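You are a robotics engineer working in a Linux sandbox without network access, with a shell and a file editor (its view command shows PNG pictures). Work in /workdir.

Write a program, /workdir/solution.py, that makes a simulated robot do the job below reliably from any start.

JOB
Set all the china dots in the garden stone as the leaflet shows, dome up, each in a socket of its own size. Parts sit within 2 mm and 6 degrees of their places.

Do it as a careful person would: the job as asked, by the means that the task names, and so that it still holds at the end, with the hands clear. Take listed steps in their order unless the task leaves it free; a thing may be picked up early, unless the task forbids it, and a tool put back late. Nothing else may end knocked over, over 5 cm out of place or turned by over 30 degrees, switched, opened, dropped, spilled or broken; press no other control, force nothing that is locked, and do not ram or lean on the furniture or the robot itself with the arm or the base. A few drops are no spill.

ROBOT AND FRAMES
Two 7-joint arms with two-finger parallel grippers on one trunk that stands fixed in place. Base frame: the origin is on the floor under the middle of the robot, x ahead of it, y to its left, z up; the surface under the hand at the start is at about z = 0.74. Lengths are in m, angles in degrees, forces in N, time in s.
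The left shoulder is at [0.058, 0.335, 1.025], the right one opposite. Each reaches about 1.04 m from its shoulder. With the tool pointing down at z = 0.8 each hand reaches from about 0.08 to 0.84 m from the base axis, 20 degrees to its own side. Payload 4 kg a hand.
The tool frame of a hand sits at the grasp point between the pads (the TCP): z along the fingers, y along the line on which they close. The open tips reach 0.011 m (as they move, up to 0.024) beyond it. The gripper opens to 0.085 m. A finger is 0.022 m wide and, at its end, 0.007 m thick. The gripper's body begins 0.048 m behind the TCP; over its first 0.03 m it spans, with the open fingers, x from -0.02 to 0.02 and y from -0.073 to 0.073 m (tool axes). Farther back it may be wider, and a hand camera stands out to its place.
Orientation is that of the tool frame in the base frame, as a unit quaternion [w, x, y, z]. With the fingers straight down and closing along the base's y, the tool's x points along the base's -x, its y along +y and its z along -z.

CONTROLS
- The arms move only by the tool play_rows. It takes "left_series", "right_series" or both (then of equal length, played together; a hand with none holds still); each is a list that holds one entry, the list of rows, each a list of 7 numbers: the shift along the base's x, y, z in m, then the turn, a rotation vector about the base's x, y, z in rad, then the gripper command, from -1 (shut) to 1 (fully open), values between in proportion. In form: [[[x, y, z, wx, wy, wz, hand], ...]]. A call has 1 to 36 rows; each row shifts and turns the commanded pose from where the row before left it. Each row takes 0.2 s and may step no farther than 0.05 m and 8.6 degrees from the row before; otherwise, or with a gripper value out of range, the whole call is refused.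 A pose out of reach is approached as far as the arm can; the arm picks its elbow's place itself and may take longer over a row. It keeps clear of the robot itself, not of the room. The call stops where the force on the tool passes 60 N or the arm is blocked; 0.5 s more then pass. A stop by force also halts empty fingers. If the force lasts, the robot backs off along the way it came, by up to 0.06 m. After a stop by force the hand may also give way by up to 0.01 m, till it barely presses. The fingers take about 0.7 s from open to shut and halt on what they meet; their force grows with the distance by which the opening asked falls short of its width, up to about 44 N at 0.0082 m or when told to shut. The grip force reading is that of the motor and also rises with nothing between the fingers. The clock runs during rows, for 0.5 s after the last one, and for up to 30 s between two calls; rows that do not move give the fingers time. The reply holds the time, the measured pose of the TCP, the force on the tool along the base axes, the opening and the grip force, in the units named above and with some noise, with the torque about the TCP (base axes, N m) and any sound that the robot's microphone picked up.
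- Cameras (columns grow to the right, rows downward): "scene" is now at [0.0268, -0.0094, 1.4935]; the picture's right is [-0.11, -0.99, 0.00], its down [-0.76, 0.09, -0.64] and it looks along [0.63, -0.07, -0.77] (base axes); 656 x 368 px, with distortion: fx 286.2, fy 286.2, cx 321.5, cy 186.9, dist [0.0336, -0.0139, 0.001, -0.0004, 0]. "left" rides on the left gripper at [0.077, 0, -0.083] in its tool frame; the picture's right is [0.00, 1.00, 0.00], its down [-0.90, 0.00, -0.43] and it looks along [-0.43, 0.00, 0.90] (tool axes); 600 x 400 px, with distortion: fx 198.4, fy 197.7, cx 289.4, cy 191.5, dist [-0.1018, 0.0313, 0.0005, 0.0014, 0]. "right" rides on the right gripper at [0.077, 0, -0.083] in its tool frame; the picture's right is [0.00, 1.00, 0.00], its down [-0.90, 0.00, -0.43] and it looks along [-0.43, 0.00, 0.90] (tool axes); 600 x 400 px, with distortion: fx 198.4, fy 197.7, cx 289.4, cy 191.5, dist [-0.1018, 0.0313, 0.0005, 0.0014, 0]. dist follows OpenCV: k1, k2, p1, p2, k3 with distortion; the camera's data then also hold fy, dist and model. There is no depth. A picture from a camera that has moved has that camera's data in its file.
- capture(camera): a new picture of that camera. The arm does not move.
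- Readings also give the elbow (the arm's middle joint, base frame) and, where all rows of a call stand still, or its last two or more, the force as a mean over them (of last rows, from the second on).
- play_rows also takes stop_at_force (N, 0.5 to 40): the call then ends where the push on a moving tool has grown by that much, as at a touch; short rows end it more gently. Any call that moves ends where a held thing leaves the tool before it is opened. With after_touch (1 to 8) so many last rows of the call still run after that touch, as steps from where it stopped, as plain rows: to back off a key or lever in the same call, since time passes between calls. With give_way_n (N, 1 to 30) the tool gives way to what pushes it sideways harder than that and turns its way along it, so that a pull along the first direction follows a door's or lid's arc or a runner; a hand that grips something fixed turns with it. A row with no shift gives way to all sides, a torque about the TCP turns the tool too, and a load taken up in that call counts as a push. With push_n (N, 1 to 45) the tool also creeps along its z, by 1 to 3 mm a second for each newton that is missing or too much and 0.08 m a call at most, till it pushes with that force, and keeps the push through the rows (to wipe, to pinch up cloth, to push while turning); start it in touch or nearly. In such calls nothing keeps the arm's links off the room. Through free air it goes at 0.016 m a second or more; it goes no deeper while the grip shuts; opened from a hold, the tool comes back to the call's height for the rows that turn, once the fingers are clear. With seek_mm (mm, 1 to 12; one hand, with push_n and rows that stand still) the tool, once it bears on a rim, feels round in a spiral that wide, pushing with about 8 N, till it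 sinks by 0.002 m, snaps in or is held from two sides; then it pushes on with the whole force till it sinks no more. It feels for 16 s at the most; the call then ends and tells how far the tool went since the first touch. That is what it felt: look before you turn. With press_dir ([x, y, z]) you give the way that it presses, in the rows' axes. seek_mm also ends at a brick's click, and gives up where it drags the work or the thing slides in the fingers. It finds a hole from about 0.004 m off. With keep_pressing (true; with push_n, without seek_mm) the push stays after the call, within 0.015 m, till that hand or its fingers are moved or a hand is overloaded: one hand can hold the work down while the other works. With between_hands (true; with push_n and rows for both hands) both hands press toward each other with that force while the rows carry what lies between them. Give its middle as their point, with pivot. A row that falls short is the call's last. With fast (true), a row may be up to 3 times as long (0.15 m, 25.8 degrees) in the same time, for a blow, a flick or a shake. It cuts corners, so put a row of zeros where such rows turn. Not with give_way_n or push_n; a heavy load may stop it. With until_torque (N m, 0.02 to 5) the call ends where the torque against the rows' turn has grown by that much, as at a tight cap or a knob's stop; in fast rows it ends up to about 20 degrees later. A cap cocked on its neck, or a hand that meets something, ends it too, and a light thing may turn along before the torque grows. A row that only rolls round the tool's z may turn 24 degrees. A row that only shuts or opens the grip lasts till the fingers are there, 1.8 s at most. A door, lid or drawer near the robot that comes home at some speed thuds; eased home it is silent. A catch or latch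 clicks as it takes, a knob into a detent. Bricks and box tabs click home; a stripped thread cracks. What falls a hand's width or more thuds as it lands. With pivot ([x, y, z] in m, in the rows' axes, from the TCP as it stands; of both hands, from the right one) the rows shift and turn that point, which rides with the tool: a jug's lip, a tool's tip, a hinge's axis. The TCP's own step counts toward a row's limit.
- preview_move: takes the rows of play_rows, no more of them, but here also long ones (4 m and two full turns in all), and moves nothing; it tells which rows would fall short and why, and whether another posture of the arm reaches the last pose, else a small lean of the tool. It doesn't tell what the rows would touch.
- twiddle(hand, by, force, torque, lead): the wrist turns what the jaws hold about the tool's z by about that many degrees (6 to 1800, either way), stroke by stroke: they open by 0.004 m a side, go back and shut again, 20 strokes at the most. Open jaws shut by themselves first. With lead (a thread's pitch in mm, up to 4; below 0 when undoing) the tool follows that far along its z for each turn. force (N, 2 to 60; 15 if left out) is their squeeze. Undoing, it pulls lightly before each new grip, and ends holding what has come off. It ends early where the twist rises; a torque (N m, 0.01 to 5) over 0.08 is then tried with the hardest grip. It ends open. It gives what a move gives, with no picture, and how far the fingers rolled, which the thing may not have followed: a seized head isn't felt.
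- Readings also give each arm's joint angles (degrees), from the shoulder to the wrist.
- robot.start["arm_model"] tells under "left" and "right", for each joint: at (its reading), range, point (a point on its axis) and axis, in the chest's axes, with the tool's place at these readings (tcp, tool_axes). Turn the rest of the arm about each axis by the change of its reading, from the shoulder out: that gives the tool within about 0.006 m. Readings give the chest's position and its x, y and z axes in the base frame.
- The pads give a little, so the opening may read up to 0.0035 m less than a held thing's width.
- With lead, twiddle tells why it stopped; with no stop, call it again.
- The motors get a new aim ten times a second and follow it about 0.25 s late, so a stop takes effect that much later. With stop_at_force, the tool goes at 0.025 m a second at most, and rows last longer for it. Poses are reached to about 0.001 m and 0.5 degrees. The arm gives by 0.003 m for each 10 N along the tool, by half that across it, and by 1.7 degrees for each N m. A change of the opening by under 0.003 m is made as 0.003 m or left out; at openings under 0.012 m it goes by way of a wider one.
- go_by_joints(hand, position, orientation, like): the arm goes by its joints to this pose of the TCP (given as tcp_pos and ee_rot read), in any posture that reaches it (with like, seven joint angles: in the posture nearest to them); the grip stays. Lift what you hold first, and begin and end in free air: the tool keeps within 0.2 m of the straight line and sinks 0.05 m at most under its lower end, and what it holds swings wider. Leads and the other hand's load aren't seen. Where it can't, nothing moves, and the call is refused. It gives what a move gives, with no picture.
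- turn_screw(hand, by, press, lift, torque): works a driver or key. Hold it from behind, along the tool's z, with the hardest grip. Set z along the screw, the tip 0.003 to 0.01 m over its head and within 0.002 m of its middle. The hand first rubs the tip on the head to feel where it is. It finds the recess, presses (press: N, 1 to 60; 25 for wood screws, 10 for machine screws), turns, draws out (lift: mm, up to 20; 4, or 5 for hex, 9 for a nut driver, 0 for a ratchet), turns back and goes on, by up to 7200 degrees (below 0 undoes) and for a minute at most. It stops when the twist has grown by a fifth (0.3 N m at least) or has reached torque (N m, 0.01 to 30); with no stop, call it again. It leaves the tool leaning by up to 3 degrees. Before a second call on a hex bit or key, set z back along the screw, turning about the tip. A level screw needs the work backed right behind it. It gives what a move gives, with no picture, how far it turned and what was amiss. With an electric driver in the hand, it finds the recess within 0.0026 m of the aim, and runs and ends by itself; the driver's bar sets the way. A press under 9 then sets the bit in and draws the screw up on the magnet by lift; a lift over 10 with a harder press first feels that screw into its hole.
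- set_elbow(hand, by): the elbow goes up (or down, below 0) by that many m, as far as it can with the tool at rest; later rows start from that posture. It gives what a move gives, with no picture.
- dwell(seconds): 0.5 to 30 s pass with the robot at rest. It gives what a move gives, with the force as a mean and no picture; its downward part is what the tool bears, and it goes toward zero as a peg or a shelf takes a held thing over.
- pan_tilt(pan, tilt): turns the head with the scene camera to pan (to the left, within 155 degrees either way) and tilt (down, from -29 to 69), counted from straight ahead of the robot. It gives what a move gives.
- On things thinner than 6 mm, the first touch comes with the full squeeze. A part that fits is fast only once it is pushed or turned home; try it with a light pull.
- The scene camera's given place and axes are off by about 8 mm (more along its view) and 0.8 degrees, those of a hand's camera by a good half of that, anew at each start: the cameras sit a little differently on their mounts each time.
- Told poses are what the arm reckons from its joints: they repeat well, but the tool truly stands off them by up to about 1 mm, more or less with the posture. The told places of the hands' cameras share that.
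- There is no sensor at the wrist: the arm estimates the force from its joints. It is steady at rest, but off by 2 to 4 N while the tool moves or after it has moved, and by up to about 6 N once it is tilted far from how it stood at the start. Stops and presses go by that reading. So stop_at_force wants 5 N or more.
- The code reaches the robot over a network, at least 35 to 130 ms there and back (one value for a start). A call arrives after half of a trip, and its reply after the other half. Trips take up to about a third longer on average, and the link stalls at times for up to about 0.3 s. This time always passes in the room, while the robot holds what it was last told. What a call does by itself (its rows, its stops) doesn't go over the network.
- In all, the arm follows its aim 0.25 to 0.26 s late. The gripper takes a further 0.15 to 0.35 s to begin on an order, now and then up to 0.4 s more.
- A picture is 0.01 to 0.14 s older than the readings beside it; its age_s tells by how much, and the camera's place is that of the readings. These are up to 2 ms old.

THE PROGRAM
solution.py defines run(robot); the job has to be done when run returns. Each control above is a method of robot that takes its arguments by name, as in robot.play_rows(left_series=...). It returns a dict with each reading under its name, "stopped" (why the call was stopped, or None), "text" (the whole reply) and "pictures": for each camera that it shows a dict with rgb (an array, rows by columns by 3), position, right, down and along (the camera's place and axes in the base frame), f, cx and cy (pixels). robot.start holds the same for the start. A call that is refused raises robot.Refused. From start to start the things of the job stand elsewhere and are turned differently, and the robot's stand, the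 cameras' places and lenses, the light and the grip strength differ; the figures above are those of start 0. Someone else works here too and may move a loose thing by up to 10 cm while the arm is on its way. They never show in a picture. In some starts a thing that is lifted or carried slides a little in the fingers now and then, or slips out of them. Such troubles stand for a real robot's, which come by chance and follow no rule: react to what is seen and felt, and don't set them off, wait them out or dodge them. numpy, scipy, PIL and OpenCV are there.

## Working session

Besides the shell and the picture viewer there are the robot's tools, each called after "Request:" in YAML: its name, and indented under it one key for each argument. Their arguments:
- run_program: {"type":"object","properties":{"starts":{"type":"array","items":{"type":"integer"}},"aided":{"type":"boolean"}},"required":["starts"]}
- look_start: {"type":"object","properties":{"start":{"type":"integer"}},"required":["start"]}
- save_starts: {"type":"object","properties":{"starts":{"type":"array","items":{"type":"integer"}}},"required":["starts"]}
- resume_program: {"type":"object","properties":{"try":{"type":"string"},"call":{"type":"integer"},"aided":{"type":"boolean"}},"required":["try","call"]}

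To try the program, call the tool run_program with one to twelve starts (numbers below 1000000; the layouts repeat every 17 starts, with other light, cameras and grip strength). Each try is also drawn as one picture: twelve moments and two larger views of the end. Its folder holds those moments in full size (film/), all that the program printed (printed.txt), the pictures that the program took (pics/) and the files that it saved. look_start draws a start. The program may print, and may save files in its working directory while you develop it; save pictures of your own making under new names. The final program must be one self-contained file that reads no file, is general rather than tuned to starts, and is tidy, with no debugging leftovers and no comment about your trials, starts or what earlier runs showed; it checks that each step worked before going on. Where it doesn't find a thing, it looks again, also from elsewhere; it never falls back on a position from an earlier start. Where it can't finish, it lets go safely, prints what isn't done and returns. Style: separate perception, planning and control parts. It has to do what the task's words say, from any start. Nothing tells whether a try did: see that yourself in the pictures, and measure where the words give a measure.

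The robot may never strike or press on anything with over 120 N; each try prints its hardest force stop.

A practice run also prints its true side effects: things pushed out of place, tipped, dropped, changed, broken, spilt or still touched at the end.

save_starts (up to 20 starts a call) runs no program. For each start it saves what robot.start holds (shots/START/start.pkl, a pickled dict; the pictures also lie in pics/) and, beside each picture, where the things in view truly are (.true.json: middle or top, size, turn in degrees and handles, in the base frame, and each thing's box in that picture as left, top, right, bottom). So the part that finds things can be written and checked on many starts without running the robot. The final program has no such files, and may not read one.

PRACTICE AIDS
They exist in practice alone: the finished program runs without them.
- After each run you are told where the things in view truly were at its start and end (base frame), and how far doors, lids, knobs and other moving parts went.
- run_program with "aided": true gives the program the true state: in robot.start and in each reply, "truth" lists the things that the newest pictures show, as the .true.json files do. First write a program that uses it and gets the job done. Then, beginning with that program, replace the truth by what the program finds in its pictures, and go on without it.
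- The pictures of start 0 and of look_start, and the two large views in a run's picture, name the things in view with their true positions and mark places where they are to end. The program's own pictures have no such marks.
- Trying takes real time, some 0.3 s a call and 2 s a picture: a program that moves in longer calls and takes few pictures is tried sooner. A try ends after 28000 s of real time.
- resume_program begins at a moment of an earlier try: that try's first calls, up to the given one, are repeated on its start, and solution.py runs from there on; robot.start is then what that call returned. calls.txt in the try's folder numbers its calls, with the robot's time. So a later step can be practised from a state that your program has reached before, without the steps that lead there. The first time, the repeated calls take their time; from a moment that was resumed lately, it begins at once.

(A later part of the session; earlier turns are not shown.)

```bash
cd /workdir && cat src/b_stone.py && cat src/d_plan.py
```

```text
# ======================================================================================
# Perception
# ======================================================================================

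class View:
    """A picture with its camera. mount is the camera's offset (mm, mrad) from its told place."""

    def __init__(self, picture, mount=None):
        self.picture = picture
        self.rgb = np.asarray(picture["rgb"], np.float32)
        self.focal = np.array([picture["f"], picture.get("fy", picture["f"])])
        self.centre = np.array([picture["cx"], picture["cy"]])
        self.dist = np.asarray(picture.get("dist", np.zeros(5)), float)
        self.grey = self.rgb.mean(axis=2)
        self.room = np.pad(np.ones(np.subtract(self.grey.shape, 2), np.float32), 1)
        self.room = self._room_beside([])
        self.set_mount(np.zeros(6) if mount is None else mount)

    def set_mount(self, mount):
        told = np.column_stack([self.picture[name] for name in ("right", "down", "along")])
        self.origin = np.asarray(self.picture["position"]) + told @ mount[:3] * MM
        self.axes = told @ Rotation.from_rotvec(mount[3:] * 1e-3).as_matrix()

    def project(self, points):
        local = (points - self.origin) @ self.axes
        depth = np.maximum(local[..., 2], 0.3 * np.hypot(local[..., 0], local[..., 1]) + 1e-6)
        x, y = local[..., 0] / depth, local[..., 1] / depth
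        k1, k2, p1, p2, k3 = self.dist
        r2 = x * x + y * y
        radial = 1 + r2 * (k1 + r2 * (k2 + r2 * k3))
        bent = np.stack([x * radial + 2 * p1 * x * y + p2 * (r2 + 2 * x * x),
                         y * radial + 2 * p2 * x * y + p1 * (r2 + 2 * y * y)], axis=-1)
        return bent * self.focal + self.centre

    def rays(self, pixels):
        flat = ((np.reshape(pixels, (-1, 1, 2)) - self.centre) / self.focal).astype(float)
        until = (cv2.TERM_CRITERIA_COUNT, 20, 0.0)
        plain = cv2.undistortPointsIter(flat, np.eye(3), self.dist, None, None, until)[:, 0]
        rays = unit(np.column_stack([plain, np.ones(len(plain))])) @ self.axes.T
        return rays.reshape(*np.shape(pixels)[:-1], 3)

    def on_level(self, pixels, z):
        """Where the pixels' rays meet the level plane at height z."""
        rays = self.rays(pixels)
        return self.origin + rays * (z - self.origin[2]) / np.minimum(rays[..., 2:], -0.02)

    def _room_beside(self, solids):
        """Each pixel's distance from the picture's edge, from what is hidden and from these solids."""
        free = (self.room > 0).astype(np.uint8)
        for points in solids:
            corners = cv2.convexHull(np.clip(self.project(points), -2000, 2000).astype(np.float32))
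            cv2.fillConvexPoly(free, np.round(corners).astype(np.int32), 0)
        return cv2.distanceTransform(free, cv2.DIST_L2, 3)

    def without(self, solids):
        """This view with convex solids, given by their points, blanked out."""
        view = copy(self)
        view.room = self._room_beside(solids)
        return view

    def shows(self, pixels, margin=3.0):
        """Whether pixels lie in the picture and clear of what is blanked out."""
        rows, columns = self.grey.shape
        u, v = np.moveaxis(np.clip(np.round(pixels), 0, [columns - 1, rows - 1]).astype(int), -1, 0)
        return self.room[v, u] > margin

    def slant(self, points):
        """The tangent of the angle from the vertical that points are seen under."""
        rays = points - self.origin
        return np.linalg.norm(rays[..., :2], axis=-1) / np.maximum(-rays[..., 2], MM)


def sample(image, pixels):
    """Interpolated values of an image at pixel places; pixels has the shape (rows, columns, 2)."""
    return cv2.remap(image, pixels.astype(np.float32), None, cv2.INTER_CUBIC, borderMode=cv2.BORDER_REPLICATE)


STEP = 0.25                             # pixels between the samples of a profile across an edge


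def profiles_across(image, pixels, normals, reach):
    """The image's fall over one pixel along each normal, at offsets up to reach: (offsets, falls)."""
    offsets = np.arange(-reach - 0.5, reach + 0.5 + STEP / 2, STEP)
    values = sample(image, pixels[:, None] + offsets[:, None] * normals[:, None])
    return offsets[2:-2], values[:, :-4] - values[:, 4:]


def peaks(offsets, response):
    """Place and height of each row's highest peak; the height is 0 where it lies at an end."""
    best = response.argmax(axis=1)
    inner = np.clip(best, 1, len(offsets) - 2)
    before, top, after = (response[np.arange(len(best)), inner + k] for k in (-1, 0, 1))
    fine = np.clip(0.5 * (before - after) / np.minimum(before - 2 * top + after, -1e-9), -1, 1)
    return offsets[inner] + STEP * fine, np.where(best == inner, np.maximum(top, 0.0), 0.0)


def robust_step(misses, start, spread, tolerance, weights=1.0, home=0.0):
    """One Gauss-Newton step on misses(x), soft against outliers, with a prior of home +- spread."""
    first = misses(start)
    slopes = np.column_stack([(misses(start + 0.01 * e) - first) / 0.01 for e in np.eye(len(start))])
    prior = 1.0 / np.asarray(spread, float) ** 2
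    step = np.zeros(len(start))
    for _ in range(5):
        w = weights / (1 + ((first + slopes @ step) / tolerance) ** 2)
        step = -np.linalg.solve(slopes.T @ (slopes * w[:, None]) + np.diag(prior),
                                slopes.T @ (w * first) + prior * (start - home))
    return start + step


# ---- the stone -----------------------------------------------------------------------

def stone_pattern(local):
    """+1 on the painted discs, -1 on the bare stone, 0 off it and round the sockets."""
    bare = on_stone(local, -6 * MM) & ~in_discs(local, SOCKETS, RADII[SOCKETS[:, 2].astype(int)] + 4 * MM)
    return np.where(in_discs(local, PAINTED_DISCS, PAINTED_DISCS[:, 2]), 1.0, -1.0 * bare)


def level_grid(middle, half, pitch):
    steps = np.arange(-round(half / pitch), round(half / pitch) + 1) * pitch
    return middle + np.stack(np.broadcast_arrays(steps[:, None], steps[None, :], 0.0), axis=-1)


def match_stone(view, middle, distance, yaws, pitch):
    """The best match of the painted pattern within a distance of middle: (StonePose, likeness)."""
    grid = level_grid(middle, STONE_HALF[1] + distance, pitch)
    pixels = view.project(grid)
    seen = view.shows(pixels).astype(np.float32)
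    light = np.log(np.maximum(sample(view.grey, pixels), 8.0)) * seen
    patch = level_grid(np.zeros(3), STONE_HALF[1], pitch)
    best = (None, -1.0)
    for yaw in yaws:
        pattern = stone_pattern(patch @ about_z(yaw)).astype(np.float32)
        area = np.abs(pattern)
        count, sum_p, sum_l, sum_ll, sum_lp = (
            cv2.matchTemplate(image, template, cv2.TM_CCORR).astype(float) for image, template in
            ((seen, area), (seen, pattern), (light, area), (light * light, area), (light, pattern)))
        n = np.maximum(count, 1.0)
        spread = np.maximum(n - sum_p ** 2 / n, 1.0) * np.maximum(sum_ll - sum_l ** 2 / n, 0.05 * n)
        likeness = (sum_lp - sum_l * sum_p / n) / np.sqrt(spread) * (count > 0.3 * area.sum())
        i, j = np.unravel_index(likeness.argmax(), likeness.shape)
        if likeness[i, j] > best[1]:
            best = (StonePose(grid[i + len(patch) // 2, j + len(patch) // 2], float(yaw)), float(likeness[i, j]))
    return best


def spot_stone(view):
    """The stone's rough pose from an overview picture, or None."""
    middle = np.array([0.6, 0.0, NOMINAL_TABLE_Z + TABLE_BELOW_STONE])
    rough, _ = match_stone(view, middle, 0.35, np.arange(-90, 90, 6), 4 * MM)
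    stone, likeness = match_stone(view, rough.origin, 0.012, rough.yaw + np.arange(-4, 5), 2 * MM)
    return stone if likeness > 0.65 else None


def disc_rims():
    """Points round the painted discs and their outward directions, in the stone's frame."""
    outward = [np.array([heading(a) for a in np.linspace(0, 360, int(np.sqrt(r / MM) * 8), endpoint=False)])
               for r in PAINTED_DISCS[:, 2]]
    points = [np.array([x, y, PAINT_RISE]) + r * out for (x, y, r), out in zip(PAINTED_DISCS, outward)]
    return np.vstack(points), np.vstack(outward)


RIM_POINTS, RIM_OUTWARD = disc_rims()


@dataclass
class Trace:
    """Edges of the painted discs as found in one view."""
    view: View
    points: np.ndarray
    pixels: np.ndarray
    normals: np.ndarray

    def misses(self, points_in_base):
        return np.sum((self.view.project(points_in_base) - self.pixels) * self.normals, axis=1)


def trace_discs(view, place, reach):
    """Search the discs' edges within reach pixels of where place(points) puts them."""
    pixels = view.project(place(RIM_POINTS))
    along = unit(view.project(place(RIM_POINTS + MM * np.cross(UP, RIM_OUTWARD))) - pixels + 1e-9)
    normals = np.column_stack([-along[:, 1], along[:, 0]])
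    outward = view.project(place(RIM_POINTS + MM * RIM_OUTWARD)) - pixels
    normals *= np.sign(np.sum(normals * outward, axis=1))[:, None]
    offset, strength = peaks(*profiles_across(view.grey, pixels, normals, reach))
    pixels = pixels + offset[:, None] * normals
    beyond = sample(view.grey, (pixels + 2.0 * normals)[:, None])[:, 0]
    good = view.shows(pixels) & (strength > 10.0) & (strength > 0.2 * beyond)
    return Trace(view, RIM_POINTS[good], pixels[good], normals[good])


def fit_stone(view, guess, leeway):
    """Fit the stone to one view: (StonePose, Trace), or None where it isn't seen well.

    leeway is how far (mm) the view's height may be off; it lets the stone tip a little too.
    """
    def placed(x):
        turn = Rotation.from_rotvec(x[3:6] * 1e-3).as_matrix()
        return lambda points: (guess.to_base(points) - guess.origin) @ turn.T + guess.origin + x[:3] * MM

    x = np.zeros(7)
    for reach in (6.0, 4.0, 2.5, 1.5):
        trace = trace_discs(view, placed(x), reach)
        if len(trace.points) < 45:
            return None
        x = robust_step(lambda y: trace.misses(placed(y)(trace.points)) + y[6], x,
                        [20, 20, leeway, leeway, leeway, 100, 0.5], 0.15 * reach + 0.1)
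    if np.sum(np.abs(trace.misses(placed(x)(trace.points)) + x[6]) < 0.4) < max(45, 0.6 * len(trace.points)):
        return None
    return StonePose(guess.origin + x[:3] * MM, guess.yaw + np.degrees(x[5] * 1e-3)), trace


def find_stone(view, guess, distance, leeway):
    """Like fit_stone, for a guess that may be off by some distance."""
    turns = np.arange(-1, 1.1, 0.25) * max(4.0, 100 * distance)
    rough, likeness = match_stone(view, guess.origin, distance, guess.yaw + turns, 1.5 * MM)
    return fit_stone(view, rough, leeway) if likeness > 0.5 else None


def calibrate(traces, guess):
    """A hand camera's mount and the stone's pose, from views with the tool turned and leant."""
    def stone_at(x):
        return StonePose(guess.origin + x[6:9] * MM, guess.yaw + np.degrees(x[9] * 1e-3))

    def misses(x):
        parts = []
        for trace, arm_error in zip(traces, x[11:].reshape(-1, 3)):
            trace.view.set_mount(x[:6])
            parts.append(trace.misses(stone_at(x).to_base(trace.points) + arm_error * MM) + x[10])
        return np.concatenate(parts)

    spread = np.concatenate([[5, 5, 5, 10, 10, 10, 50, 50, 1.5, 200, 0.5], np.full(3 * len(traces), 0.3)])
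    x = np.zeros(len(spread))
    for tolerance in (10.0, 2.0, 0.5, 0.3):
        x = robust_step(misses, x, spread, tolerance)
    return x[:6], stone_at(x), float(np.median(np.abs(misses(x))))


# ======================================================================================
# Planning
# ======================================================================================

TIP_CLEARANCE = 2.0 * MM                # between the finger tips and what lies under them
LEAST_GAP, EASY_GAP = 1.0 * MM, 5.0 * MM
PICK_PLAY, RELEASE_PLAY = 4.5 * MM, 2.5 * MM    # of each finger round a dot
LEAN_RANGE = (-60.0, 40.0)
UPRIGHT = 8.0                           # a dot that is tilted less counts as standing


# ---- what a pose asks of the arm, and how near it comes to things --------------------

def strain(bench, hand, pose):
    """A cost for the arm's posture at a pose; infinite beyond its reach or the wrist's travel, or near the wall."""
    side, pointing = OUTWARD[hand], pose.axes[:, 2]
    to_wrist = pose.position - TCP_TO_WRIST * pointing - SHOULDERS[hand]
    span, way = np.linalg.norm(to_wrist), azimuth(to_wrist)
    turn = side * (pose.yaw - way)
    if not (0.3 < span < 0.724 and -75.0 < side * way < 60.0 and -20.0 < turn < 300.0):
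        return np.inf
    line = to_wrist / span
    along = (span ** 2 + UPPER_ARM ** 2 - FOREARM ** 2) / (2 * span)
    aside = side * heading(way + 90.0)
    swivel = 16.0 - 0.15 * turn - 40.0 * pointing @ aside
    upward, outward, _ = heading(swivel) * np.sqrt(UPPER_ARM ** 2 - along ** 2)
    elbow = along * line + upward * unit(UP - line * line[2]) + outward * aside
    forearm = to_wrist - elbow
    roll = turn + wrapped(side * azimuth(forearm @ pose.axes * [-1, -1, 0]) - turn)
    from_wall = bench.frame.to_local(SHOULDERS[hand] + elbow)[1] - SIDE_WALL_Y
    if not (25.0 < angle_between(forearm, pointing) < 108.0 and 16.0 < roll < 320.0 and from_wall > 0.11):
        return np.inf
    return (0.004 * abs(roll - 40.0) + 0.03 * abs(pose.lean) + span + 15 * max(span - 0.69, 0.0)
            + 20 * max(0.15 - from_wall, 0.0))


def prism_gap(beside, above):
    """The distance from a prism, given those from its sides and from its end; below 0 inside."""
    return np.hypot(np.maximum(beside, 0.0), np.maximum(above, 0.0)) + np.minimum(np.maximum(beside, above), 0.0)


def box_gap(local, box):
    x, y = local[..., 0], local[..., 1]
    return prism_gap(np.maximum(box[0] - x, x - box[1]), np.maximum(box[2] - y, y - box[3]))


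def stone_gap(local):
    return (np.linalg.norm(local[..., :2] / STONE_HALF, axis=-1) - 1.0) * STONE_HALF[0]


def dot_clearance(dots, points):
    """How near points come to any of these dots."""
    least = np.inf
    for dot in dots:
        near = points[np.abs(points - dot.middle).max(axis=1) < 0.03] - dot.middle
        if len(near):
            along = near @ dot.axis
            beside = np.linalg.norm(near - np.outer(along, dot.axis), axis=1) - dot.radius
            least = min(least, prism_gap(beside, np.maximum(-along, along - DOME_RISE * dot.radius) - SHANK / 2).min())
    return least


def clearance(bench, points, but=None):
    """How near points come to anything but one dot. Heights are well known, so they count triple."""
    local, height = bench.frame.to_local(points), points[:, 2] - bench.stone.origin[2]
    gaps = [3 * (height + TABLE_BELOW_STONE),
            prism_gap(box_gap(local, BOARD), 3 * (height + BOARD_BELOW_STONE)),
            prism_gap(stone_gap(bench.stone.to_local(points)), 3 * height),
            prism_gap(box_gap(local - np.outer(height + TABLE_BELOW_STONE, [LEAFLET_SLOPE, 0, 0]), LEAFLET),
                      height - LEAFLET_HEIGHT),
            np.minimum(local[:, 1] - SIDE_WALL_Y, TABLE[1] - local[:, 0]) - 0.035]
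    dots = [dot for dot in bench.dots() if dot is not but]
    return min(dot_clearance(dots, points[height < 0.06]), *(gap.min() for gap in gaps))


def best_pose(bench, hand, offers, points, but=None):
    """Of (extra cost, pose) offers, the best one that is in reach and clear: (cost, pose or None)."""
    best = (np.inf, None)
    for cost, pose in sorted(((extra + strain(bench, hand, pose), pose) for extra, pose in offers), key=lambda o: o[0]):
        if cost >= best[0]:
            break
        gap = clearance(bench, pose.to_base(points), but)
        cost += 0.5 * max(EASY_GAP - gap, 0.0) / MM
        if gap > LEAST_GAP and cost < best[0]:
            best = (cost, pose)
    return best


def nearer_hand(place):
    return "left" if place[1] > 0 else "right"


def yaws_round(hand, place, pitch):
    return azimuth(place - SHOULDERS[hand]) + OUTWARD[hand] * np.arange(0.0, 320.0, pitch)


# ---- ways through the air, and places to look from -----------------------------------

def travel_height(bench):
    """The TCP's height at which the fingers and a held dot pass over all dots."""
    tops = [dot.middle[2] + 14 * MM for dot in bench.loose]
    return max(tops + [bench.stone.origin[2] + 15 * MM]) + 43 * MM


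def raised(bench, pose):
    return pose.at_height(max(pose.position[2], travel_height(bench)))


def route(bench, hand, start, goal):
    """Poses that lead from start to above goal: straight if that is safe, else by the open middle."""
    start, goal = raised(bench, start), raised(bench, goal)
    points = hand_points(0.02, 0.02)
    count = int(max(np.linalg.norm(goal.position - start.position) / 0.04, abs(goal.yaw - start.yaw) / 15)) + 2
    between = [start.towards(goal, k / count) for k in range(1, count)]
    if all(strain(bench, hand, pose) < np.inf and clearance(bench, pose.to_base(points)) > LEAST_GAP for pose in between):
        return [start, goal]

    def in_the_open(pose):
        local = bench.frame.to_local(pose.position)
        away = bench.frame.to_base(np.clip(local, [-1, SIDE_WALL_Y + 0.2, -1], [LEAFLET[0] - 0.15, 1, 1])) - SHOULDERS[hand]
        away[:2] *= np.clip(np.hypot(*away[:2]), 0.38, 0.64) / np.hypot(*away[:2])
        return Pose(SHOULDERS[hand] + away, pose.yaw)

    return [start, in_the_open(start), in_the_open(goal), goal]


def camera_pose(bench, hand, place, turn=20.0, lean=0.0):
    """A pose with the camera at a place, or as near to it on the robot's side as can be; else None."""
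    way = azimuth(place - SHOULDERS[hand])
    offers = [(100 * abs(back), raised(bench, Pose.bringing(CAMERA_IN_TOOL, place - back * heading(way),
                                                            way + OUTWARD[hand] * turn, lean)))
              for back in np.arange(-0.1, 0.2, 0.01)]
    return best_pose(bench, hand, offers, hand_points(0.02, 0.02))[1]


def look_pose(bench, hand, target, unlike=None, height=0.16):
    """A pose that sees a target as steeply as can be, and from elsewhere than the pose unlike; else None."""
    offers = []
    for lean, yaw, back in product((0, 15, -15, 30, -30), yaws_round(hand, target, 15), (0.0, 0.04, 0.08, 0.12)):
        pose = raised(bench, Pose.bringing(CAMERA_IN_TOOL, target + height * UP - back * heading(yaw), yaw, lean))
        ray = target - pose.to_base(CAMERA_IN_TOOL)
        alike = 0.0 if unlike is None else 24.0 - angle_between(ray, target - unlike.to_base(CAMERA_IN_TOOL))
        if -10.0 < angle_between(ray, -UP) - lean < 30.0:
            offers.append((20 * back + 0.2 * max(alike, 0.0), pose))
    return best_pose(bench, hand, offers, hand_points(0.02, 0.02))[1]


# ---- holds and transfers -------------------------------------------------------------

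@dataclass
class Transfer:
    """One hand takes a dot at one pose and lets go of it at another."""
    hand: str
    pick: Pose
    put: Pose
    width: float                        # between the pads
    result: Dot
    socket: int | None
    cost: float


def holds(size, lean, floors):
    """A few good ways to hold a dot by its shank, as (cost, the dot's middle in the tool's frame).

    lean is the tool's lean when the dot is upright. floors are pairs of a tilt of the dot (towards
    the camera's side) and the height over its foot that the fingers have to keep at that tilt.
    """
    ahead, up = (axis.ravel() * MM for axis in np.meshgrid(np.arange(-14, 14.1, 0.5), np.arange(-6, 26, 0.5)))
    allowed = np.ones(len(up), bool)
    for tilt, floor in floors:
        (cos, sin, _), corner = heading(tilt), FINGER_HALF_WIDTH * abs(heading(lean + tilt)[1])
        allowed &= up * cos + ahead * sin - corner > floor - 0.1 * MM
    tips = np.column_stack([ahead, 0 * ahead, up])[allowed]
    axes = Pose(np.zeros(3), 0.0, lean).axes
    shank = (np.outer(np.arange(1.25, 19, 0.5) * MM, UP) - tips[:, None]) @ axes
    gripped = (np.abs(shank[..., 0]) < FINGER_HALF_WIDTH - 2.5 * MM) & (shank[..., 2] < -0.5 * MM)
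    length = 0.5 * MM * gripped.sum(axis=1)
    middles = (SHANK / 2 * UP - tips) @ axes + tip_reach(2 * RADII[size]) * UP
    off_centre = np.abs(np.sum(shank[..., 0] * gripped, axis=1)) / np.maximum(gripped.sum(axis=1), 1)
    costs = (0.3 * np.maximum(0.012 - length, 0.0) + 0.04 * off_centre + 0.02 * middles[:, 2]) / MM
    found = []
    for index in np.argsort(costs):
        if length[index] < 4.5 * MM or len(found) == 4:
            break
        if all(np.linalg.norm(middles[index] - other) > 2.9 * MM for _, other in found):
            found.append((float(costs[index]), middles[index]))
    return found


@dataclass
class Goal:
    """Where a dot is to go. dome is the way that the dome is to point if the dot is to lie."""
    place: np.ndarray                   # on the surface, or in the socket's mouth
    socket: int | None = None
    dome: float | None = None

    def dot(self, like):
        axis = UP if self.dome is None else heading(self.dome)
        ground = self.place[2] - (0.0 if self.socket is None else SOCKET_DEPTH)
        return replace(like, middle=np.array([*self.place[:2], resting_height(ground, axis, like.radius)]), axis=axis)


def attitudes(hand, dot):
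    """The ways to set the closing line across a dot, as (its tilt towards the camera's side, yaws)."""
    yaws = yaws_round(hand, dot.middle, 5.0)
    if not UPRIGHT < dot.tilt < 180.0 - UPRIGHT:
        return [(180.0 * (dot.tilt > 90.0), yaws)]
    dome = azimuth(dot.axis)
    return [(sign * dot.tilt, dome + 90.0 * (1 + sign) + np.array([-720.0, -360.0, 0.0, 360.0])) for sign in (1, -1)]


def distrust(hand, dot, yaw, lean):
    """A cost for picks like those that have come to nothing."""
    return sum(2.0 * np.exp(-((yaw - pose.yaw) / 40.0) ** 2 - ((lean - pose.lean) / 15.0) ** 2)
               for used, pose in dot.failed if used == hand)


def transfers(bench, hand, dot, goals, leans):
    """Transfers by the shank from a dot's place to like goals, the tool leaning by one of leans at the pick."""
    width, found = 2 * dot.radius, []
    results = [goal.dot(dot) for goal in goals]
    pick_floor = float(bench.height(dot.middle)) + TIP_CLEARANCE - dot.foot[2]
    if dot.tilt < UPRIGHT:
        pick_floor = max(pick_floor, SOCKET_DEPTH + TIP_CLEARANCE)
    for lean, (tilt, pick_yaws), way in product(leans, attitudes(hand, dot), range(2)):
        ends = [(goal, result, *attitudes(hand, result)[way]) for goal, result in zip(goals, results)
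                if way < len(attitudes(hand, result))]
        if not ends or (found and abs(lean) > abs(found[0].pick.lean) + 20.0 - 10.0 * (dot.tilt < UPRIGHT)):
            continue
        put_tilt, put_floor = ends[0][2], goals[0].place[2] + TIP_CLEARANCE - results[0].foot[2]
        put_lean = wrapped(lean - tilt + put_tilt)
        if not LEAN_RANGE[0] <= put_lean <= LEAN_RANGE[1]:
            continue
        for hold_cost, middle in holds(dot.size, lean - tilt, [(tilt, pick_floor), (put_tilt, put_floor)]):
            offers = [(distrust(hand, dot, yaw, lean), Pose.bringing(middle, dot.middle, yaw, lean)) for yaw in pick_yaws]
            pick_cost, pick = best_pose(bench, hand, offers, hand_points(width, PICK_PLAY), dot)
            for goal, result, _, put_yaws in ends if pick else []:
                offers = [(0.002 * abs(yaw - pick.yaw), Pose.bringing(middle, result.middle, yaw, put_lean))
                          for yaw in put_yaws]
                put_cost, put = best_pose(bench, hand, offers, hand_points(width, RELEASE_PLAY), dot)
                if put:
                    far_side = goal.socket is not None and (goal.place - bench.stone.origin)[1] * OUTWARD[hand] < 0
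                    cost = hold_cost + pick_cost + put_cost + 1.0 * far_side
                    found.append(Transfer(hand, pick, put, width, result, goal.socket, cost))
    return found


def free_spots(bench, near, but, count=3):
    """Places on the wood with room round them, those nearest to a point first."""
    spots = level_grid(bench.frame.origin, 0.42, 0.02).reshape(-1, 3)
    local = bench.frame.to_local(spots)
    good = (in_box(local, TABLE, -0.12) & (local[:, 0] < 0.05) & (np.abs(box_gap(local, BOARD)) > 0.035)
            & (stone_gap(bench.stone.to_local(spots)) > 0.05))
    for dot in bench.loose:
        if dot is not but:
            good &= np.linalg.norm((spots - dot.middle)[:, :2], axis=1) > 0.065
    chosen = []
    for spot in sorted(spots[good], key=lambda spot: level_distance(spot, near)):
        if len(chosen) < count and all(level_distance(spot, other) > 0.05 for other in chosen):
            chosen.append(np.array([*spot[:2], bench.height(spot)]))
    return chosen


def places_aside(bench, hand, pose, held):
    """Transfers that put a held dot down nearby, tilted as it is now."""
    dot, found = held.moved(pose.axes, pose.position), []
    for spot in free_spots(bench, dot.middle, None, 12):
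        middle = np.array([*spot[:2], resting_height(spot[2], dot.axis, dot.radius)])
        offers = [(0.01 * abs(yaw - pose.yaw), Pose.bringing(held.middle, middle, yaw, pose.lean))
                  for yaw in yaws_round(hand, spot, 10.0)]
        cost, put = best_pose(bench, hand, offers, hand_points(2 * dot.radius, RELEASE_PLAY))
        if put and len(found) < 3:
            found.append(Transfer(hand, pose, put, 2 * dot.radius, held.moved(put.axes, put.position), None, cost))
    return found


def nearest_neighbour(bench, dot):
    """The loose dot that is most in the way of another, or None."""
    near = [other for other in bench.loose if other is not dot and level_distance(other.middle, dot.middle) < 0.08]
    return min(near, key=lambda other: level_distance(other.middle, dot.middle), default=None)


SMALL_LEANS = (0, 5, -5, 10, -10, 15, -15, 20, -20, 25, -25, 30, -30)
HAND_OVER = np.array([0.45, 0.0, 0.0])


def options(bench, dot, hands, may_set):
    """Lists of transfers that bring a dot nearer to its socket, the most direct kind first."""
    def each_hand(goals_of, leans):
        found = [transfer for hand in hands for transfer in transfers(bench, hand, dot, goals_of(hand), leans)]
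        return sorted(found, key=lambda transfer: transfer.cost)

    def lying(hand):
        spots = free_spots(bench, SHOULDERS[hand] + [0.57, -0.05 * OUTWARD[hand], 0.0], dot)
        return [Goal(spot, dome=azimuth(SHOULDERS[hand] - spot) + 15.0 * OUTWARD[hand]) for spot in spots]

    def standing(hand):
        return [Goal(spot) for spot in free_spots(bench, SHOULDERS[hand] + [0.42, -0.13 * OUTWARD[hand], 0.0], dot)]

    if dot.tilt < UPRIGHT:
        if may_set:
            sockets = [Goal(bench.stone.socket(socket), socket) for socket in bench.free_sockets(dot.size)]
            yield each_hand(lambda hand: sockets, SMALL_LEANS)
        spots = [spot for spot in free_spots(bench, HAND_OVER, dot) if level_distance(spot, dot.middle) > 0.04]
        yield each_hand(lambda hand: [Goal(spot) for spot in spots], SMALL_LEANS)
    elif dot.tilt < 100.0:
        yield each_hand(standing, (35, -55) if dot.tilt > 70.0 else (0, 15, -15, 30, -30))
        yield each_hand(lying, (0, 15, -15, 30, -30))
    else:
        yield each_hand(lying, (35, -55))
```

```bash
cd /workdir && cat src/e_arm.py && cat src/f_job.py
```

```text
# ======================================================================================
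# Control
# ======================================================================================

PARKED = {hand: Pose(np.array([0.47, 0.35 * OUTWARD[hand], 0.98]), 30.0 * OUTWARD[hand]) for hand in HANDS}
PARKED_JOINTS = [-20.0, 21.0, -22.0, 97.0, 9.0, 63.0, 149.0]


class Arm:
    """One arm with its gripper and camera. It keeps track of the pose that the arm aims at."""

    ROW_TURN = 8.0
    MAX_ROWS = 36

    def __init__(self, robot, hand):
        self.robot, self.hand = robot, hand
        self.reading = robot.start
        self.mount = np.zeros(6)
        self.stone = None               # the stone's pose as this arm reckons it
        self.asked_opening = FULL_OPENING
        self.held = None                # the dot in the fingers, in the tool's frame
        self.aim_position, self.aim_axes = self.position, self.axes
        self.pose = self._measured_pose(0.0)

    @property
    def position(self):
        return np.array(self.reading[self.hand + "_tcp_pos"], float)

    @property
    def axes(self):
        w, x, y, z = self.reading[self.hand + "_ee_rot"]
        return Rotation.from_quat([x, y, z, w]).as_matrix()

    @property
    def opening(self):
        return self.reading[self.hand + "_opening"]

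    def look(self):
        """A picture, its camera placed by the tool's reading so that both share one frame."""
        picture = self.robot.capture(camera=self.hand)["pictures"][self.hand]
        view = View({**picture, "position": self.position + self.axes @ CAMERA_IN_TOOL}, self.mount)
        return view.without([self.position + solid @ self.axes.T for solid in gripper_solids(round(self.opening, 3))])

    def held_dot(self):
        """The dot in the fingers, in the base frame."""
        return self.held.moved(self.axes, self.position)

    def _measured_pose(self, near_yaw):
        axes = self.axes
        yaw = near_yaw + (azimuth(axes[:, 1]) - 90.0 - near_yaw + 180.0) % 360.0 - 180.0
        return Pose(self.position, yaw, float(np.degrees(np.arctan2(axes[:, 2] @ heading(yaw), -axes[2, 2]))))

    def _steps(self, path, row_length, row_turn):
        steps, last = [], self.pose
        for pose in path:
            turn = np.hypot(pose.yaw - last.yaw, pose.lean - last.lean)
            count = int(np.ceil(max(np.linalg.norm(pose.position - last.position) / row_length, turn / row_turn, 1)))
            steps += [last.towards(pose, (k + 1) / count) for k in range(count)]
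            last = pose
        return steps

    def _rows(self, steps):
        rows, position, axes = [], self.aim_position, self.aim_axes
        grip = 2 * self.asked_opening / FULL_OPENING - 1
        for step in steps:
            turn = Rotation.from_matrix(step.axes @ axes.T).as_rotvec()
            rows.append([float(value) for value in (*(step.position - position), *turn, grip)])
            position, axes = step.position, step.axes
        return rows

    def _play(self, rows, **options):
        self.reading = self.robot.play_rows(**{self.hand + "_series": [rows]}, **options)

    def _rest_where_it_is(self, near_yaw):
        self.aim_position, self.aim_axes = self.position, self.axes
        self.pose = self._measured_pose(near_yaw)

    def can_follow(self, path):
        """Whether the arm can take this path from where it is; nothing moves."""
        reply = self.robot.preview_move(**{self.hand + "_series": [self._rows(self._steps(path, 0.5, 45.0))]})
        return "short" not in reply["text"]

    def move(self, *path, row_length=0.04):
        """Go through the poses in turn; returns whether the last one was reached."""
        steps = self._steps(path, row_length, self.ROW_TURN)
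        steps.append(steps[-1])
        for first in range(0, len(steps), self.MAX_ROWS):
            part = steps[first:first + self.MAX_ROWS]
            self._play(self._rows(part))
            miss = self.position - part[-1].position
            twist = Rotation.from_matrix(self.axes @ part[-1].axes.T).as_rotvec()
            if self.reading["stopped"] or np.linalg.norm(miss) > 4 * MM or np.degrees(np.linalg.norm(twist)) > 2.5:
                nearest = min(part, key=lambda step: np.linalg.norm(step.axes - self.axes))
                self._rest_where_it_is(nearest.yaw)
                return False
            self.pose = part[-1]
            self.aim_position = self.pose.position + 0.25 * miss
            self.aim_axes = Rotation.from_rotvec(0.25 * twist).as_matrix() @ self.pose.axes
        return True

    def feel(self, pose, force):
        """Go slowly and straight to a pose; returns whether a touch of this force ended the move."""
        start = self.pose
        steps = self._steps([pose], max(3 * MM, np.linalg.norm(pose.position - start.position) / 30), self.ROW_TURN)
        self._play(self._rows(steps), stop_at_force=force)
        line = pose.position - start.position
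        touched = bool(self.reading["stopped"])
        part = (self.position - start.position) @ line / (line @ line) if touched else 1.0
        self.pose = start.towards(pose, part)
        self.aim_position, self.aim_axes = self.pose.position, steps[-1].axes
        return touched

    def set_opening(self, opening):
        """Drive the fingers to an opening (0 grips) and wait for them."""
        self.asked_opening = opening
        self._play([[0.0] * 6 + [2 * opening / FULL_OPENING - 1]])

    def seek(self, force, radius):
        """From a touch on a socket's rim, feel round for the socket and press down into it."""
        self._play([[0.0] * 6 + [-1.0]] * 2, push_n=force, seek_mm=radius / MM, press_dir=[0.0, 0.0, -1.0])
        self._rest_where_it_is(self.pose.yaw)

    def park(self):
        """Go to the arm's own side and take the usual posture there; returns whether that could be done."""
        pose = PARKED[self.hand]
        x, y, z, w = Rotation.from_matrix(pose.axes).as_quat()
        try:
            self.reading = self.robot.go_by_joints(hand=self.hand, position=pose.position.tolist(),
                                                   orientation=[w, x, y, z], like=PARKED_JOINTS)
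        except self.robot.Refused:
            return False
        self._rest_where_it_is(pose.yaw)
        return not self.reading["stopped"]


# ======================================================================================
# The job
# ======================================================================================

class Setback(Exception):
    """A step didn't work out; the job can go on after a fresh look."""


class Job:
    TOUCH = 8.0                         # N, ends a move that may meet something
    SEATING = 12.0                      # N, guides a dot down a socket's chamfer
    SEATED_DEPTH = 5.5 * MM             # a foot that has sunk this far is in its socket
    CLOSE_LOOK = 0.23                   # the doubt under which a dot's size is trusted
    TURNS_PER_DOT = 10
    TURNS_PER_SIZE = 50

    # Camera places in the stone's frame, for the left hand; those of the right are their mirror image.
    CALIBRATION_VIEWS = (((-0.05, 0.04, 0.20), 15, 0), ((-0.04, 0.06, 0.145), 15, 0), ((-0.13, 0.06, 0.145), 15, 28),
                         ((-0.03, 0.02, 0.16), 80, 0), ((0.02, 0.05, 0.16), 160, 0), ((-0.02, 0.07, 0.19), 25, -15))
    SURVEY_VIEWS = ((-0.03, 0.15, 0.22), (-0.03, 0.38, 0.22), (-0.24, 0.38, 0.22), (-0.24, 0.10, 0.22))
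    WIDE_VIEWS = ((-0.14, 0.02, 0.15), (0.08, 0.04, 0.16), (0.08, 0.24, 0.17), (0.15, 0.42, 0.22), (-0.12, 0.52, 0.22),
                  (-0.30, 0.48, 0.22), (-0.13, 0.25, 0.17), (-0.30, 0.22, 0.20), (-0.28, 0.02, 0.20))

    def __init__(self, robot):
        self.robot = robot
        self.arms = {hand: Arm(robot, hand) for hand in HANDS}
        self.arm = None                 # the one at work; the other is parked
        self.bench = None
        self.lost_at = None             # where a dot went astray that is still to be looked for
        self.stone_lost = False

    # ---- moving ----------------------------------------------------------------------

    def use(self, hand):
        if self.arm is not self.arms[hand]:
            self.park()
            self.arm = self.arms[hand]
            self.bench.stone = self.arm.stone or self.bench.stone

    def park(self):
        if self.arm:
            self.lift()
            self.arm.move(*route(self.bench, self.arm.hand, self.arm.pose, PARKED[self.arm.hand]))
            self.arm.park()
            self.arm = None

    def lift(self):
        if self.arm.pose.position[2] < travel_height(self.bench) - 3 * MM:
            self.arm.move(raised(self.bench, self.arm.pose), row_length=0.02)

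    def travel(self, pose):
        """Go to above a pose."""
        if pose is None:
            raise Setback("there is no pose for the hand")
        self.lift()
        self.check_hold()
        arrived = self.arm.move(*route(self.bench, self.arm.hand, self.arm.pose, pose)[1:])
        self.check_hold()
        if not arrived:
            raise Setback("the hand didn't get where it was to go")

    def check_hold(self):
        if self.arm.held and self.arm.opening < 1.2 * self.arm.held.radius:
            self.lost_at, self.arm.held = self.arm.held_dot().middle, None
            raise Setback("a dot slipped out of the fingers")

    # ---- looking ---------------------------------------------------------------------

    def look(self):
        view = self.arm.look()
        return view.without([dot_surface(self.arm.held_dot())]) if self.arm.held else view

    def mirrored_place(self, local):
        return self.bench.stone.to_base(np.multiply(local, [1.0, OUTWARD[self.arm.hand], 1.0]))

    def spot_the_stone(self, picture=None):
        """The stone's rough pose, from a given picture of the head's camera or else from new ones."""
        stone = picture and spot_stone(View(picture))
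        for pan, tilt in ((0, 52), (-25, 48), (25, 48), (0, 65), (0, 35)):
            if stone is None:
                self.robot.pan_tilt(pan=pan, tilt=tilt)
                stone = spot_stone(View(self.robot.capture(camera="scene")["pictures"]["scene"]))
        if stone is None:
            raise Setback("the stone isn't to be seen")
        return stone

    def calibrate_hand(self):
        """Find how the hand's camera sits, and the stone's pose as this arm reckons it."""
        traces = []
        for place, turn, lean in self.CALIBRATION_VIEWS:
            pose = camera_pose(self.bench, self.arm.hand, self.mirrored_place(place), turn, lean)
            if pose and self.attempt(self.travel, pose):
                found = find_stone(self.look(), self.bench.stone, 0.03, 8.0)
                traces += [found[1]] if found else []
        mount, stone, miss = calibrate(traces, self.bench.stone) if len(traces) >= 4 else (None, None, np.inf)
        if miss > 0.35:
            self.park()
            self.bench.stone = self.spot_the_stone()
            raise Setback("the stone wasn't seen well enough to set the camera by")
        self.arm.mount, self.arm.stone, self.bench.stone = mount, stone, stone
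        if level_distance(stone.origin, self.bench.frame.origin) < 0.025:
            self.bench.frame = stone

    def refit_stone(self, view):
        """Measure the stone anew; returns whether it was seen, and where it was thought to be."""
        bench = self.bench
        found = fit_stone(view.without([dot_surface(dot) for dot in bench.dots()]), bench.stone, 0.5)
        if found:
            self.arm.stone = bench.stone = found[0]
        return bool(found)

    def follow_stone(self):
        """Find the stone again after it has been moved."""
        self.park()
        self.bench.stone = self.spot_the_stone()
        for hand in HANDS:
            self.use(hand)
            self.travel(camera_pose(self.bench, hand, self.mirrored_place((-0.04, 0.04, 0.17))))
            found = find_stone(self.look(), self.bench.stone, 0.03, 0.5)
            self.arm.stone = self.bench.stone = found[0] if found else self.bench.stone

    def survey(self, places):
        """Look down from these places and take note of the dots."""
        views = []
        for place in places:
            pose = camera_pose(self.bench, self.arm.hand, place)
            if pose and self.attempt(self.travel, pose):
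                views.append(self.look())
        update_dots(self.bench, views)

    def survey_all(self, local_places):
        for hand in sorted(HANDS, key=lambda hand: self.arms[hand] is not self.arm):
            self.use(hand)
            self.survey([self.mirrored_place(place) for place in local_places])

    def measure(self, dot, unlike=None):
        """Look at a dot from close above for its size and how it stands or lies; returns its sighting."""
        self.travel(look_pose(self.bench, self.arm.hand, dot.middle, unlike))
        dot.doubt = np.inf
        sightings = update_dots(self.bench, [self.look()])
        if dot.doubt == np.inf:
            self.bench.loose = [other for other in self.bench.loose if other is not dot]
            raise Setback("a dot is no longer where it was")
        dot.doubt = min(dot.doubt, self.CLOSE_LOOK)
        return min(sightings, key=lambda sighting: sighting.miss(dot.middle))

    # ---- one dot ---------------------------------------------------------------------

    def plan(self, dot, hands, may_set):
        """The best transfer for a dot that its arm can follow, with that arm at work; else None."""
        for found in options(self.bench, dot, hands, may_set):
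            best = {hand: [transfer for transfer in found if transfer.hand == hand][:4] for hand in hands}
            order = sorted((hand for hand in hands if best[hand]),
                           key=lambda hand: best[hand][0].cost - 0.5 * (self.arms[hand] is self.arm))
            for transfer in (transfer for hand in order for transfer in best[hand]):
                self.use(transfer.hand)
                if self.arm.can_follow([*route(self.bench, transfer.hand, self.arm.pose, transfer.pick), transfer.pick,
                                        *route(self.bench, transfer.hand, transfer.pick, transfer.put), transfer.put]):
                    return transfer
        return None

    def approach(self, dot, may_set):
        """Measure a dot from above and from over its grasp; returns the transfer that fits what is seen."""
        size = dot.size
        transfer = self.plan(dot, HANDS, may_set)
        if transfer is None:
            self.use(nearer_hand(dot.middle))
        self.arm.asked_opening = 2 * dot.radius + 2 * PICK_PLAY
        before = replace(dot)
        sighting = self.measure(dot, transfer and raised(self.bench, transfer.pick))
        for _ in range(4):
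            if dot.size != size:
                raise Setback("a dot is of another size than it seemed")
            if transfer is None or angle_between(dot.axis, before.axis) > 10.0:
                hand = self.arm.hand
                transfer = self.plan(dot, HANDS, may_set)
                if transfer is None:
                    return None
                if transfer.hand != hand:
                    sighting = self.measure(dot, raised(self.bench, transfer.pick))
            before = replace(dot)
            self.arm.asked_opening = transfer.width + 2 * PICK_PLAY
            self.travel(transfer.pick)
            fit = fit_dot(self.bench, sighting, [sighting.view, self.look()])
            if fit.supports.min() < 0.3:
                dot.failed.append((transfer.hand, transfer.pick))
                raise Setback("a dot isn't seen well")
            dot.become(fit.dot, dot.doubt)
            if dot.size == size:
                transfer = self.plan(dot, [self.arm.hand], may_set)
                if transfer and abs(transfer.pick.lean - self.arm.pose.lean) < 12.0 and abs(transfer.pick.yaw - self.arm.pose.yaw) < 25.0:
                    return transfer
        raise Setback("the looks at a dot don't agree")

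    def grasp(self, dot, transfer):
        arm = self.arm
        dot.failed.append((transfer.hand, transfer.pick))
        self.travel(transfer.pick)
        if arm.feel(transfer.pick, self.TOUCH):
            raise Setback("the fingers met something on the way down")
        arm.set_opening(0.0)
        if abs(arm.opening + 0.3 * MM - transfer.width) > 1.1 * MM:
            arm.set_opening(max(arm.opening, transfer.width) + 2 * PICK_PLAY)
            raise Setback("the fingers didn't close on the dot as they should")
        dot.failed.clear()
        arm.held = dot.moved(arm.axes.T, -arm.axes.T @ arm.position)
        arm.held.middle[1] = 0.0
        self.bench.loose.remove(dot)

    def pose_for(self, middle, like):
        """The pose, turned like another, that brings the held dot's middle to a place."""
        return Pose.bringing(self.arm.held.middle, middle, like.yaw, like.lean)

    def check_room(self, view, pose):
        """See that nothing has come to lie where the hand and its dot are to go."""
        update_dots(self.bench, [view])
        dot = self.arm.held.moved(pose.axes, pose.position)
        points = np.vstack([dot_surface(dot), pose.to_base(hand_points(round(self.arm.opening, 3), RELEASE_PLAY))])
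        if dot_clearance(self.bench.loose, points) < 0.0:
            raise Setback("a dot lies in the way")

    def let_go(self):
        self.arm.set_opening(self.arm.opening + 2 * RELEASE_PLAY + MM)
        self.arm.held = None
        self.lift()

    def put_down(self, transfer):
        pose = self.pose_for(transfer.result.middle, transfer.put)
        self.travel(pose)
        self.check_room(self.look(), pose)
        self.arm.feel(pose.shifted(-6 * MM * UP), self.TOUCH)
        self.check_hold()
        self.bench.loose.append(transfer.result)
        self.let_go()

    def set_in_socket(self, transfer):
        arm, bench, socket = self.arm, self.bench, transfer.socket

        def pose_at(height):
            return self.pose_for(bench.stone.socket(socket) + (height + SHANK / 2) * UP, transfer.put)

        def sunk():
            self.check_hold()
            return bench.stone.origin[2] - arm.held_dot().foot[2] > self.SEATED_DEPTH

        self.travel(pose_at(0.0))
        view = self.look()
        if not self.refit_stone(view):
            self.stone_lost = True
            raise Setback("the stone isn't where it was")
        self.check_room(view, pose_at(-SOCKET_DEPTH))
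        touched = arm.feel(pose_at(5 * MM), self.TOUCH)
        self.check_hold()
        if touched:
            raise Setback("the dot met something over its socket")
        view = arm.look()
        self.refit_stone(view.without([dot_surface(arm.held_dot())]))
        offset = foot_offset(view, arm.held_dot(), heading(arm.pose.yaw))
        if offset is None or abs(offset) > 2.0 * MM:
            raise Setback("a dot slid in the fingers")
        arm.move(pose_at(3 * MM))
        self.check_hold()
        arm.feel(pose_at(-SOCKET_DEPTH - 6 * MM), self.SEATING)
        if not sunk():
            arm.seek(self.SEATING, 3 * MM)
        if not sunk():
            raise Setback("the dot didn't sink into its socket")
        self.let_go()
        bench.filled.add(socket)
        if not sits_in_socket(self.look(), bench, socket):
            self.check_socket(socket)

    def check_socket(self, socket):
        """Look at a socket from close above, and take note if no dot sits in it."""
        self.travel(look_pose(self.bench, self.arm.hand, self.bench.stone.socket(socket)))
        view = self.look()
        self.refit_stone(view)
        if not sits_in_socket(view, self.bench, socket):
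            self.bench.filled.discard(socket)
            self.lost_at = self.bench.stone.socket(socket)
            raise Setback("a dot doesn't sit in its socket")

    def advance(self, dot, may_set):
        """Take a dot one transfer nearer to its socket, or out of the way."""
        dot.turns += 1
        transfer = self.approach(dot, may_set)
        if transfer is None:
            neighbour = nearest_neighbour(self.bench, dot)
            dot, transfer = neighbour, neighbour and self.approach(neighbour, False)
        if transfer is None:
            raise Setback("no way to take a dot was found")
        self.grasp(dot, transfer)
        if transfer.socket is None:
            self.put_down(transfer)
        else:
            self.set_in_socket(transfer)

    # ---- setbacks --------------------------------------------------------------------

    def attempt(self, step, *arguments):
        """Try a step; returns whether it worked."""
        try:
            step(*arguments)
        except (Setback, self.robot.Refused) as setback:
            print(f"Setback: {setback}.")
            return False
        return True

    def put_aside(self):
        """Stand or lay the held dot on a free place nearby, or else let it down where it is."""
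        self.lift()
        for transfer in places_aside(self.bench, self.arm.hand, self.arm.pose, self.arm.held):
            if self.arm.held:
                self.attempt(self.put_down, transfer)
        if self.arm.held:
            self.lost_at = self.arm.held_dot().middle
            self.arm.feel(self.arm.pose.shifted(-0.09 * UP), self.TOUCH)
            self.let_go()

    def recover(self):
        """After a setback: empty the hand, and look for what has gone astray."""
        if self.arm and self.arm.held:
            self.put_aside()
        if self.stone_lost:
            self.stone_lost = False
            self.attempt(self.follow_stone)
        if self.lost_at is not None:
            place, self.lost_at = self.lost_at, None
            self.use(nearer_hand(place))
            above = np.array([*place[:2], self.bench.stone.origin[2] + 0.17])
            self.survey([above, above + [-0.1, 0.05 * OUTWARD[self.arm.hand], 0.0]])

    # ---- all dots --------------------------------------------------------------------

    def candidates(self):
        return [dot for dot in self.bench.loose if dot.turns < self.TURNS_PER_DOT]

    def next_dot(self, size):
        """A stray dot on the stone, else one of this size: on the working hand's side and outermost first."""
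        side = OUTWARD[self.arm.hand] if self.arm else 1.0
        dots = [dot for dot in self.candidates() if dot.size == size or self.bench.is_on_stone(dot)]
        return min(dots, key=lambda dot: (not self.bench.is_on_stone(dot), dot.middle[1] * side < 0, -abs(dot.middle[1])),
                   default=None)

    def remeasure(self, size, suspect):
        """Look closely at the suspects among the dots till one turns out to be of this size."""
        for dot in sorted(filter(suspect, self.bench.loose), key=lambda dot: (abs(dot.size - size), -dot.doubt)):
            if self.next_dot(size) is None and dot in self.bench.loose:
                self.use(nearer_hand(dot.middle))
                self.attempt(self.measure, dot)

    def search(self, size):
        """Look for a dot of this size, ever more widely; returns whether one was found."""
        def in_surplus(dot):
            return self.bench.surplus(dot.size) > 0 and dot.doubt > self.CLOSE_LOOK

        for look in (lambda: self.remeasure(size, in_surplus), lambda: self.survey_all(self.SURVEY_VIEWS),
                     lambda: self.remeasure(size, in_surplus), lambda: self.survey_all(self.WIDE_VIEWS),
                     lambda: self.remeasure(size, lambda dot: abs(dot.size - size) < 3)):
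            look()
            if self.next_dot(size) or not self.bench.free_sockets(size):
                return True
        return False

    def set_size(self, size):
        for _ in range(self.TURNS_PER_SIZE):
            if not self.bench.free_sockets(size):
                return
            dot = self.next_dot(size)
            if dot is None:
                if not self.search(size):
                    return
            elif not self.attempt(self.advance, dot, dot.size == size):
                self.recover()

    def check_all_sockets(self):
        """Look over both halves of the stone, and more closely at any socket that is in doubt."""
        for hand in sorted(HANDS, key=lambda hand: self.arms[hand] is not self.arm):
            self.use(hand)
            self.travel(camera_pose(self.bench, hand, self.mirrored_place((0.0, 0.09, 0.16))))
            view = self.look()
            self.refit_stone(view)
            for socket in [socket for socket in self.bench.filled if SOCKETS[socket, 1] * OUTWARD[hand] > 0]:
                if not sits_in_socket(view, self.bench, socket) and not self.attempt(self.check_socket, socket):
                    self.recover()

    def prepare(self):
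        for arm in [arm for arm in self.arms.values() if not arm.park()]:
            if not arm.park():
                arm.move(arm.pose.shifted(0.05 * UP), PARKED[arm.hand])
                arm.park()
        stone = self.spot_the_stone(self.robot.start["pictures"].get("scene"))
        self.bench = Bench(stone, stone)
        for hand in HANDS:
            for _ in range(3):
                self.use(hand)
                if self.attempt(self.calibrate_hand):
                    break
            else:
                raise Setback("a hand's camera couldn't be set by the stone")
            self.survey([self.mirrored_place(place) for place in self.SURVEY_VIEWS])

    def work(self):
        self.prepare()
        for _ in range(2):
            for size in range(len(RADII)):
                self.set_size(size)
            self.attempt(self.check_all_sockets)
            if not self.bench.free_sockets():
                break
            for dot in self.bench.loose:
                dot.turns = 0

    def run(self):
        self.attempt(self.work)
        if self.arm and self.arm.held:
            self.put_aside()
        self.park()
        empty = [SIZE_NAMES[int(SOCKETS[socket, 2])] for socket in
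                 (self.bench.free_sockets() if self.bench else range(len(SOCKETS)))]
        print(f"Not done: no dot is set in {len(empty)} sockets ({', '.join(empty)})." if empty else "All dots are set.")


def run(robot):
    Job(robot).run()
```

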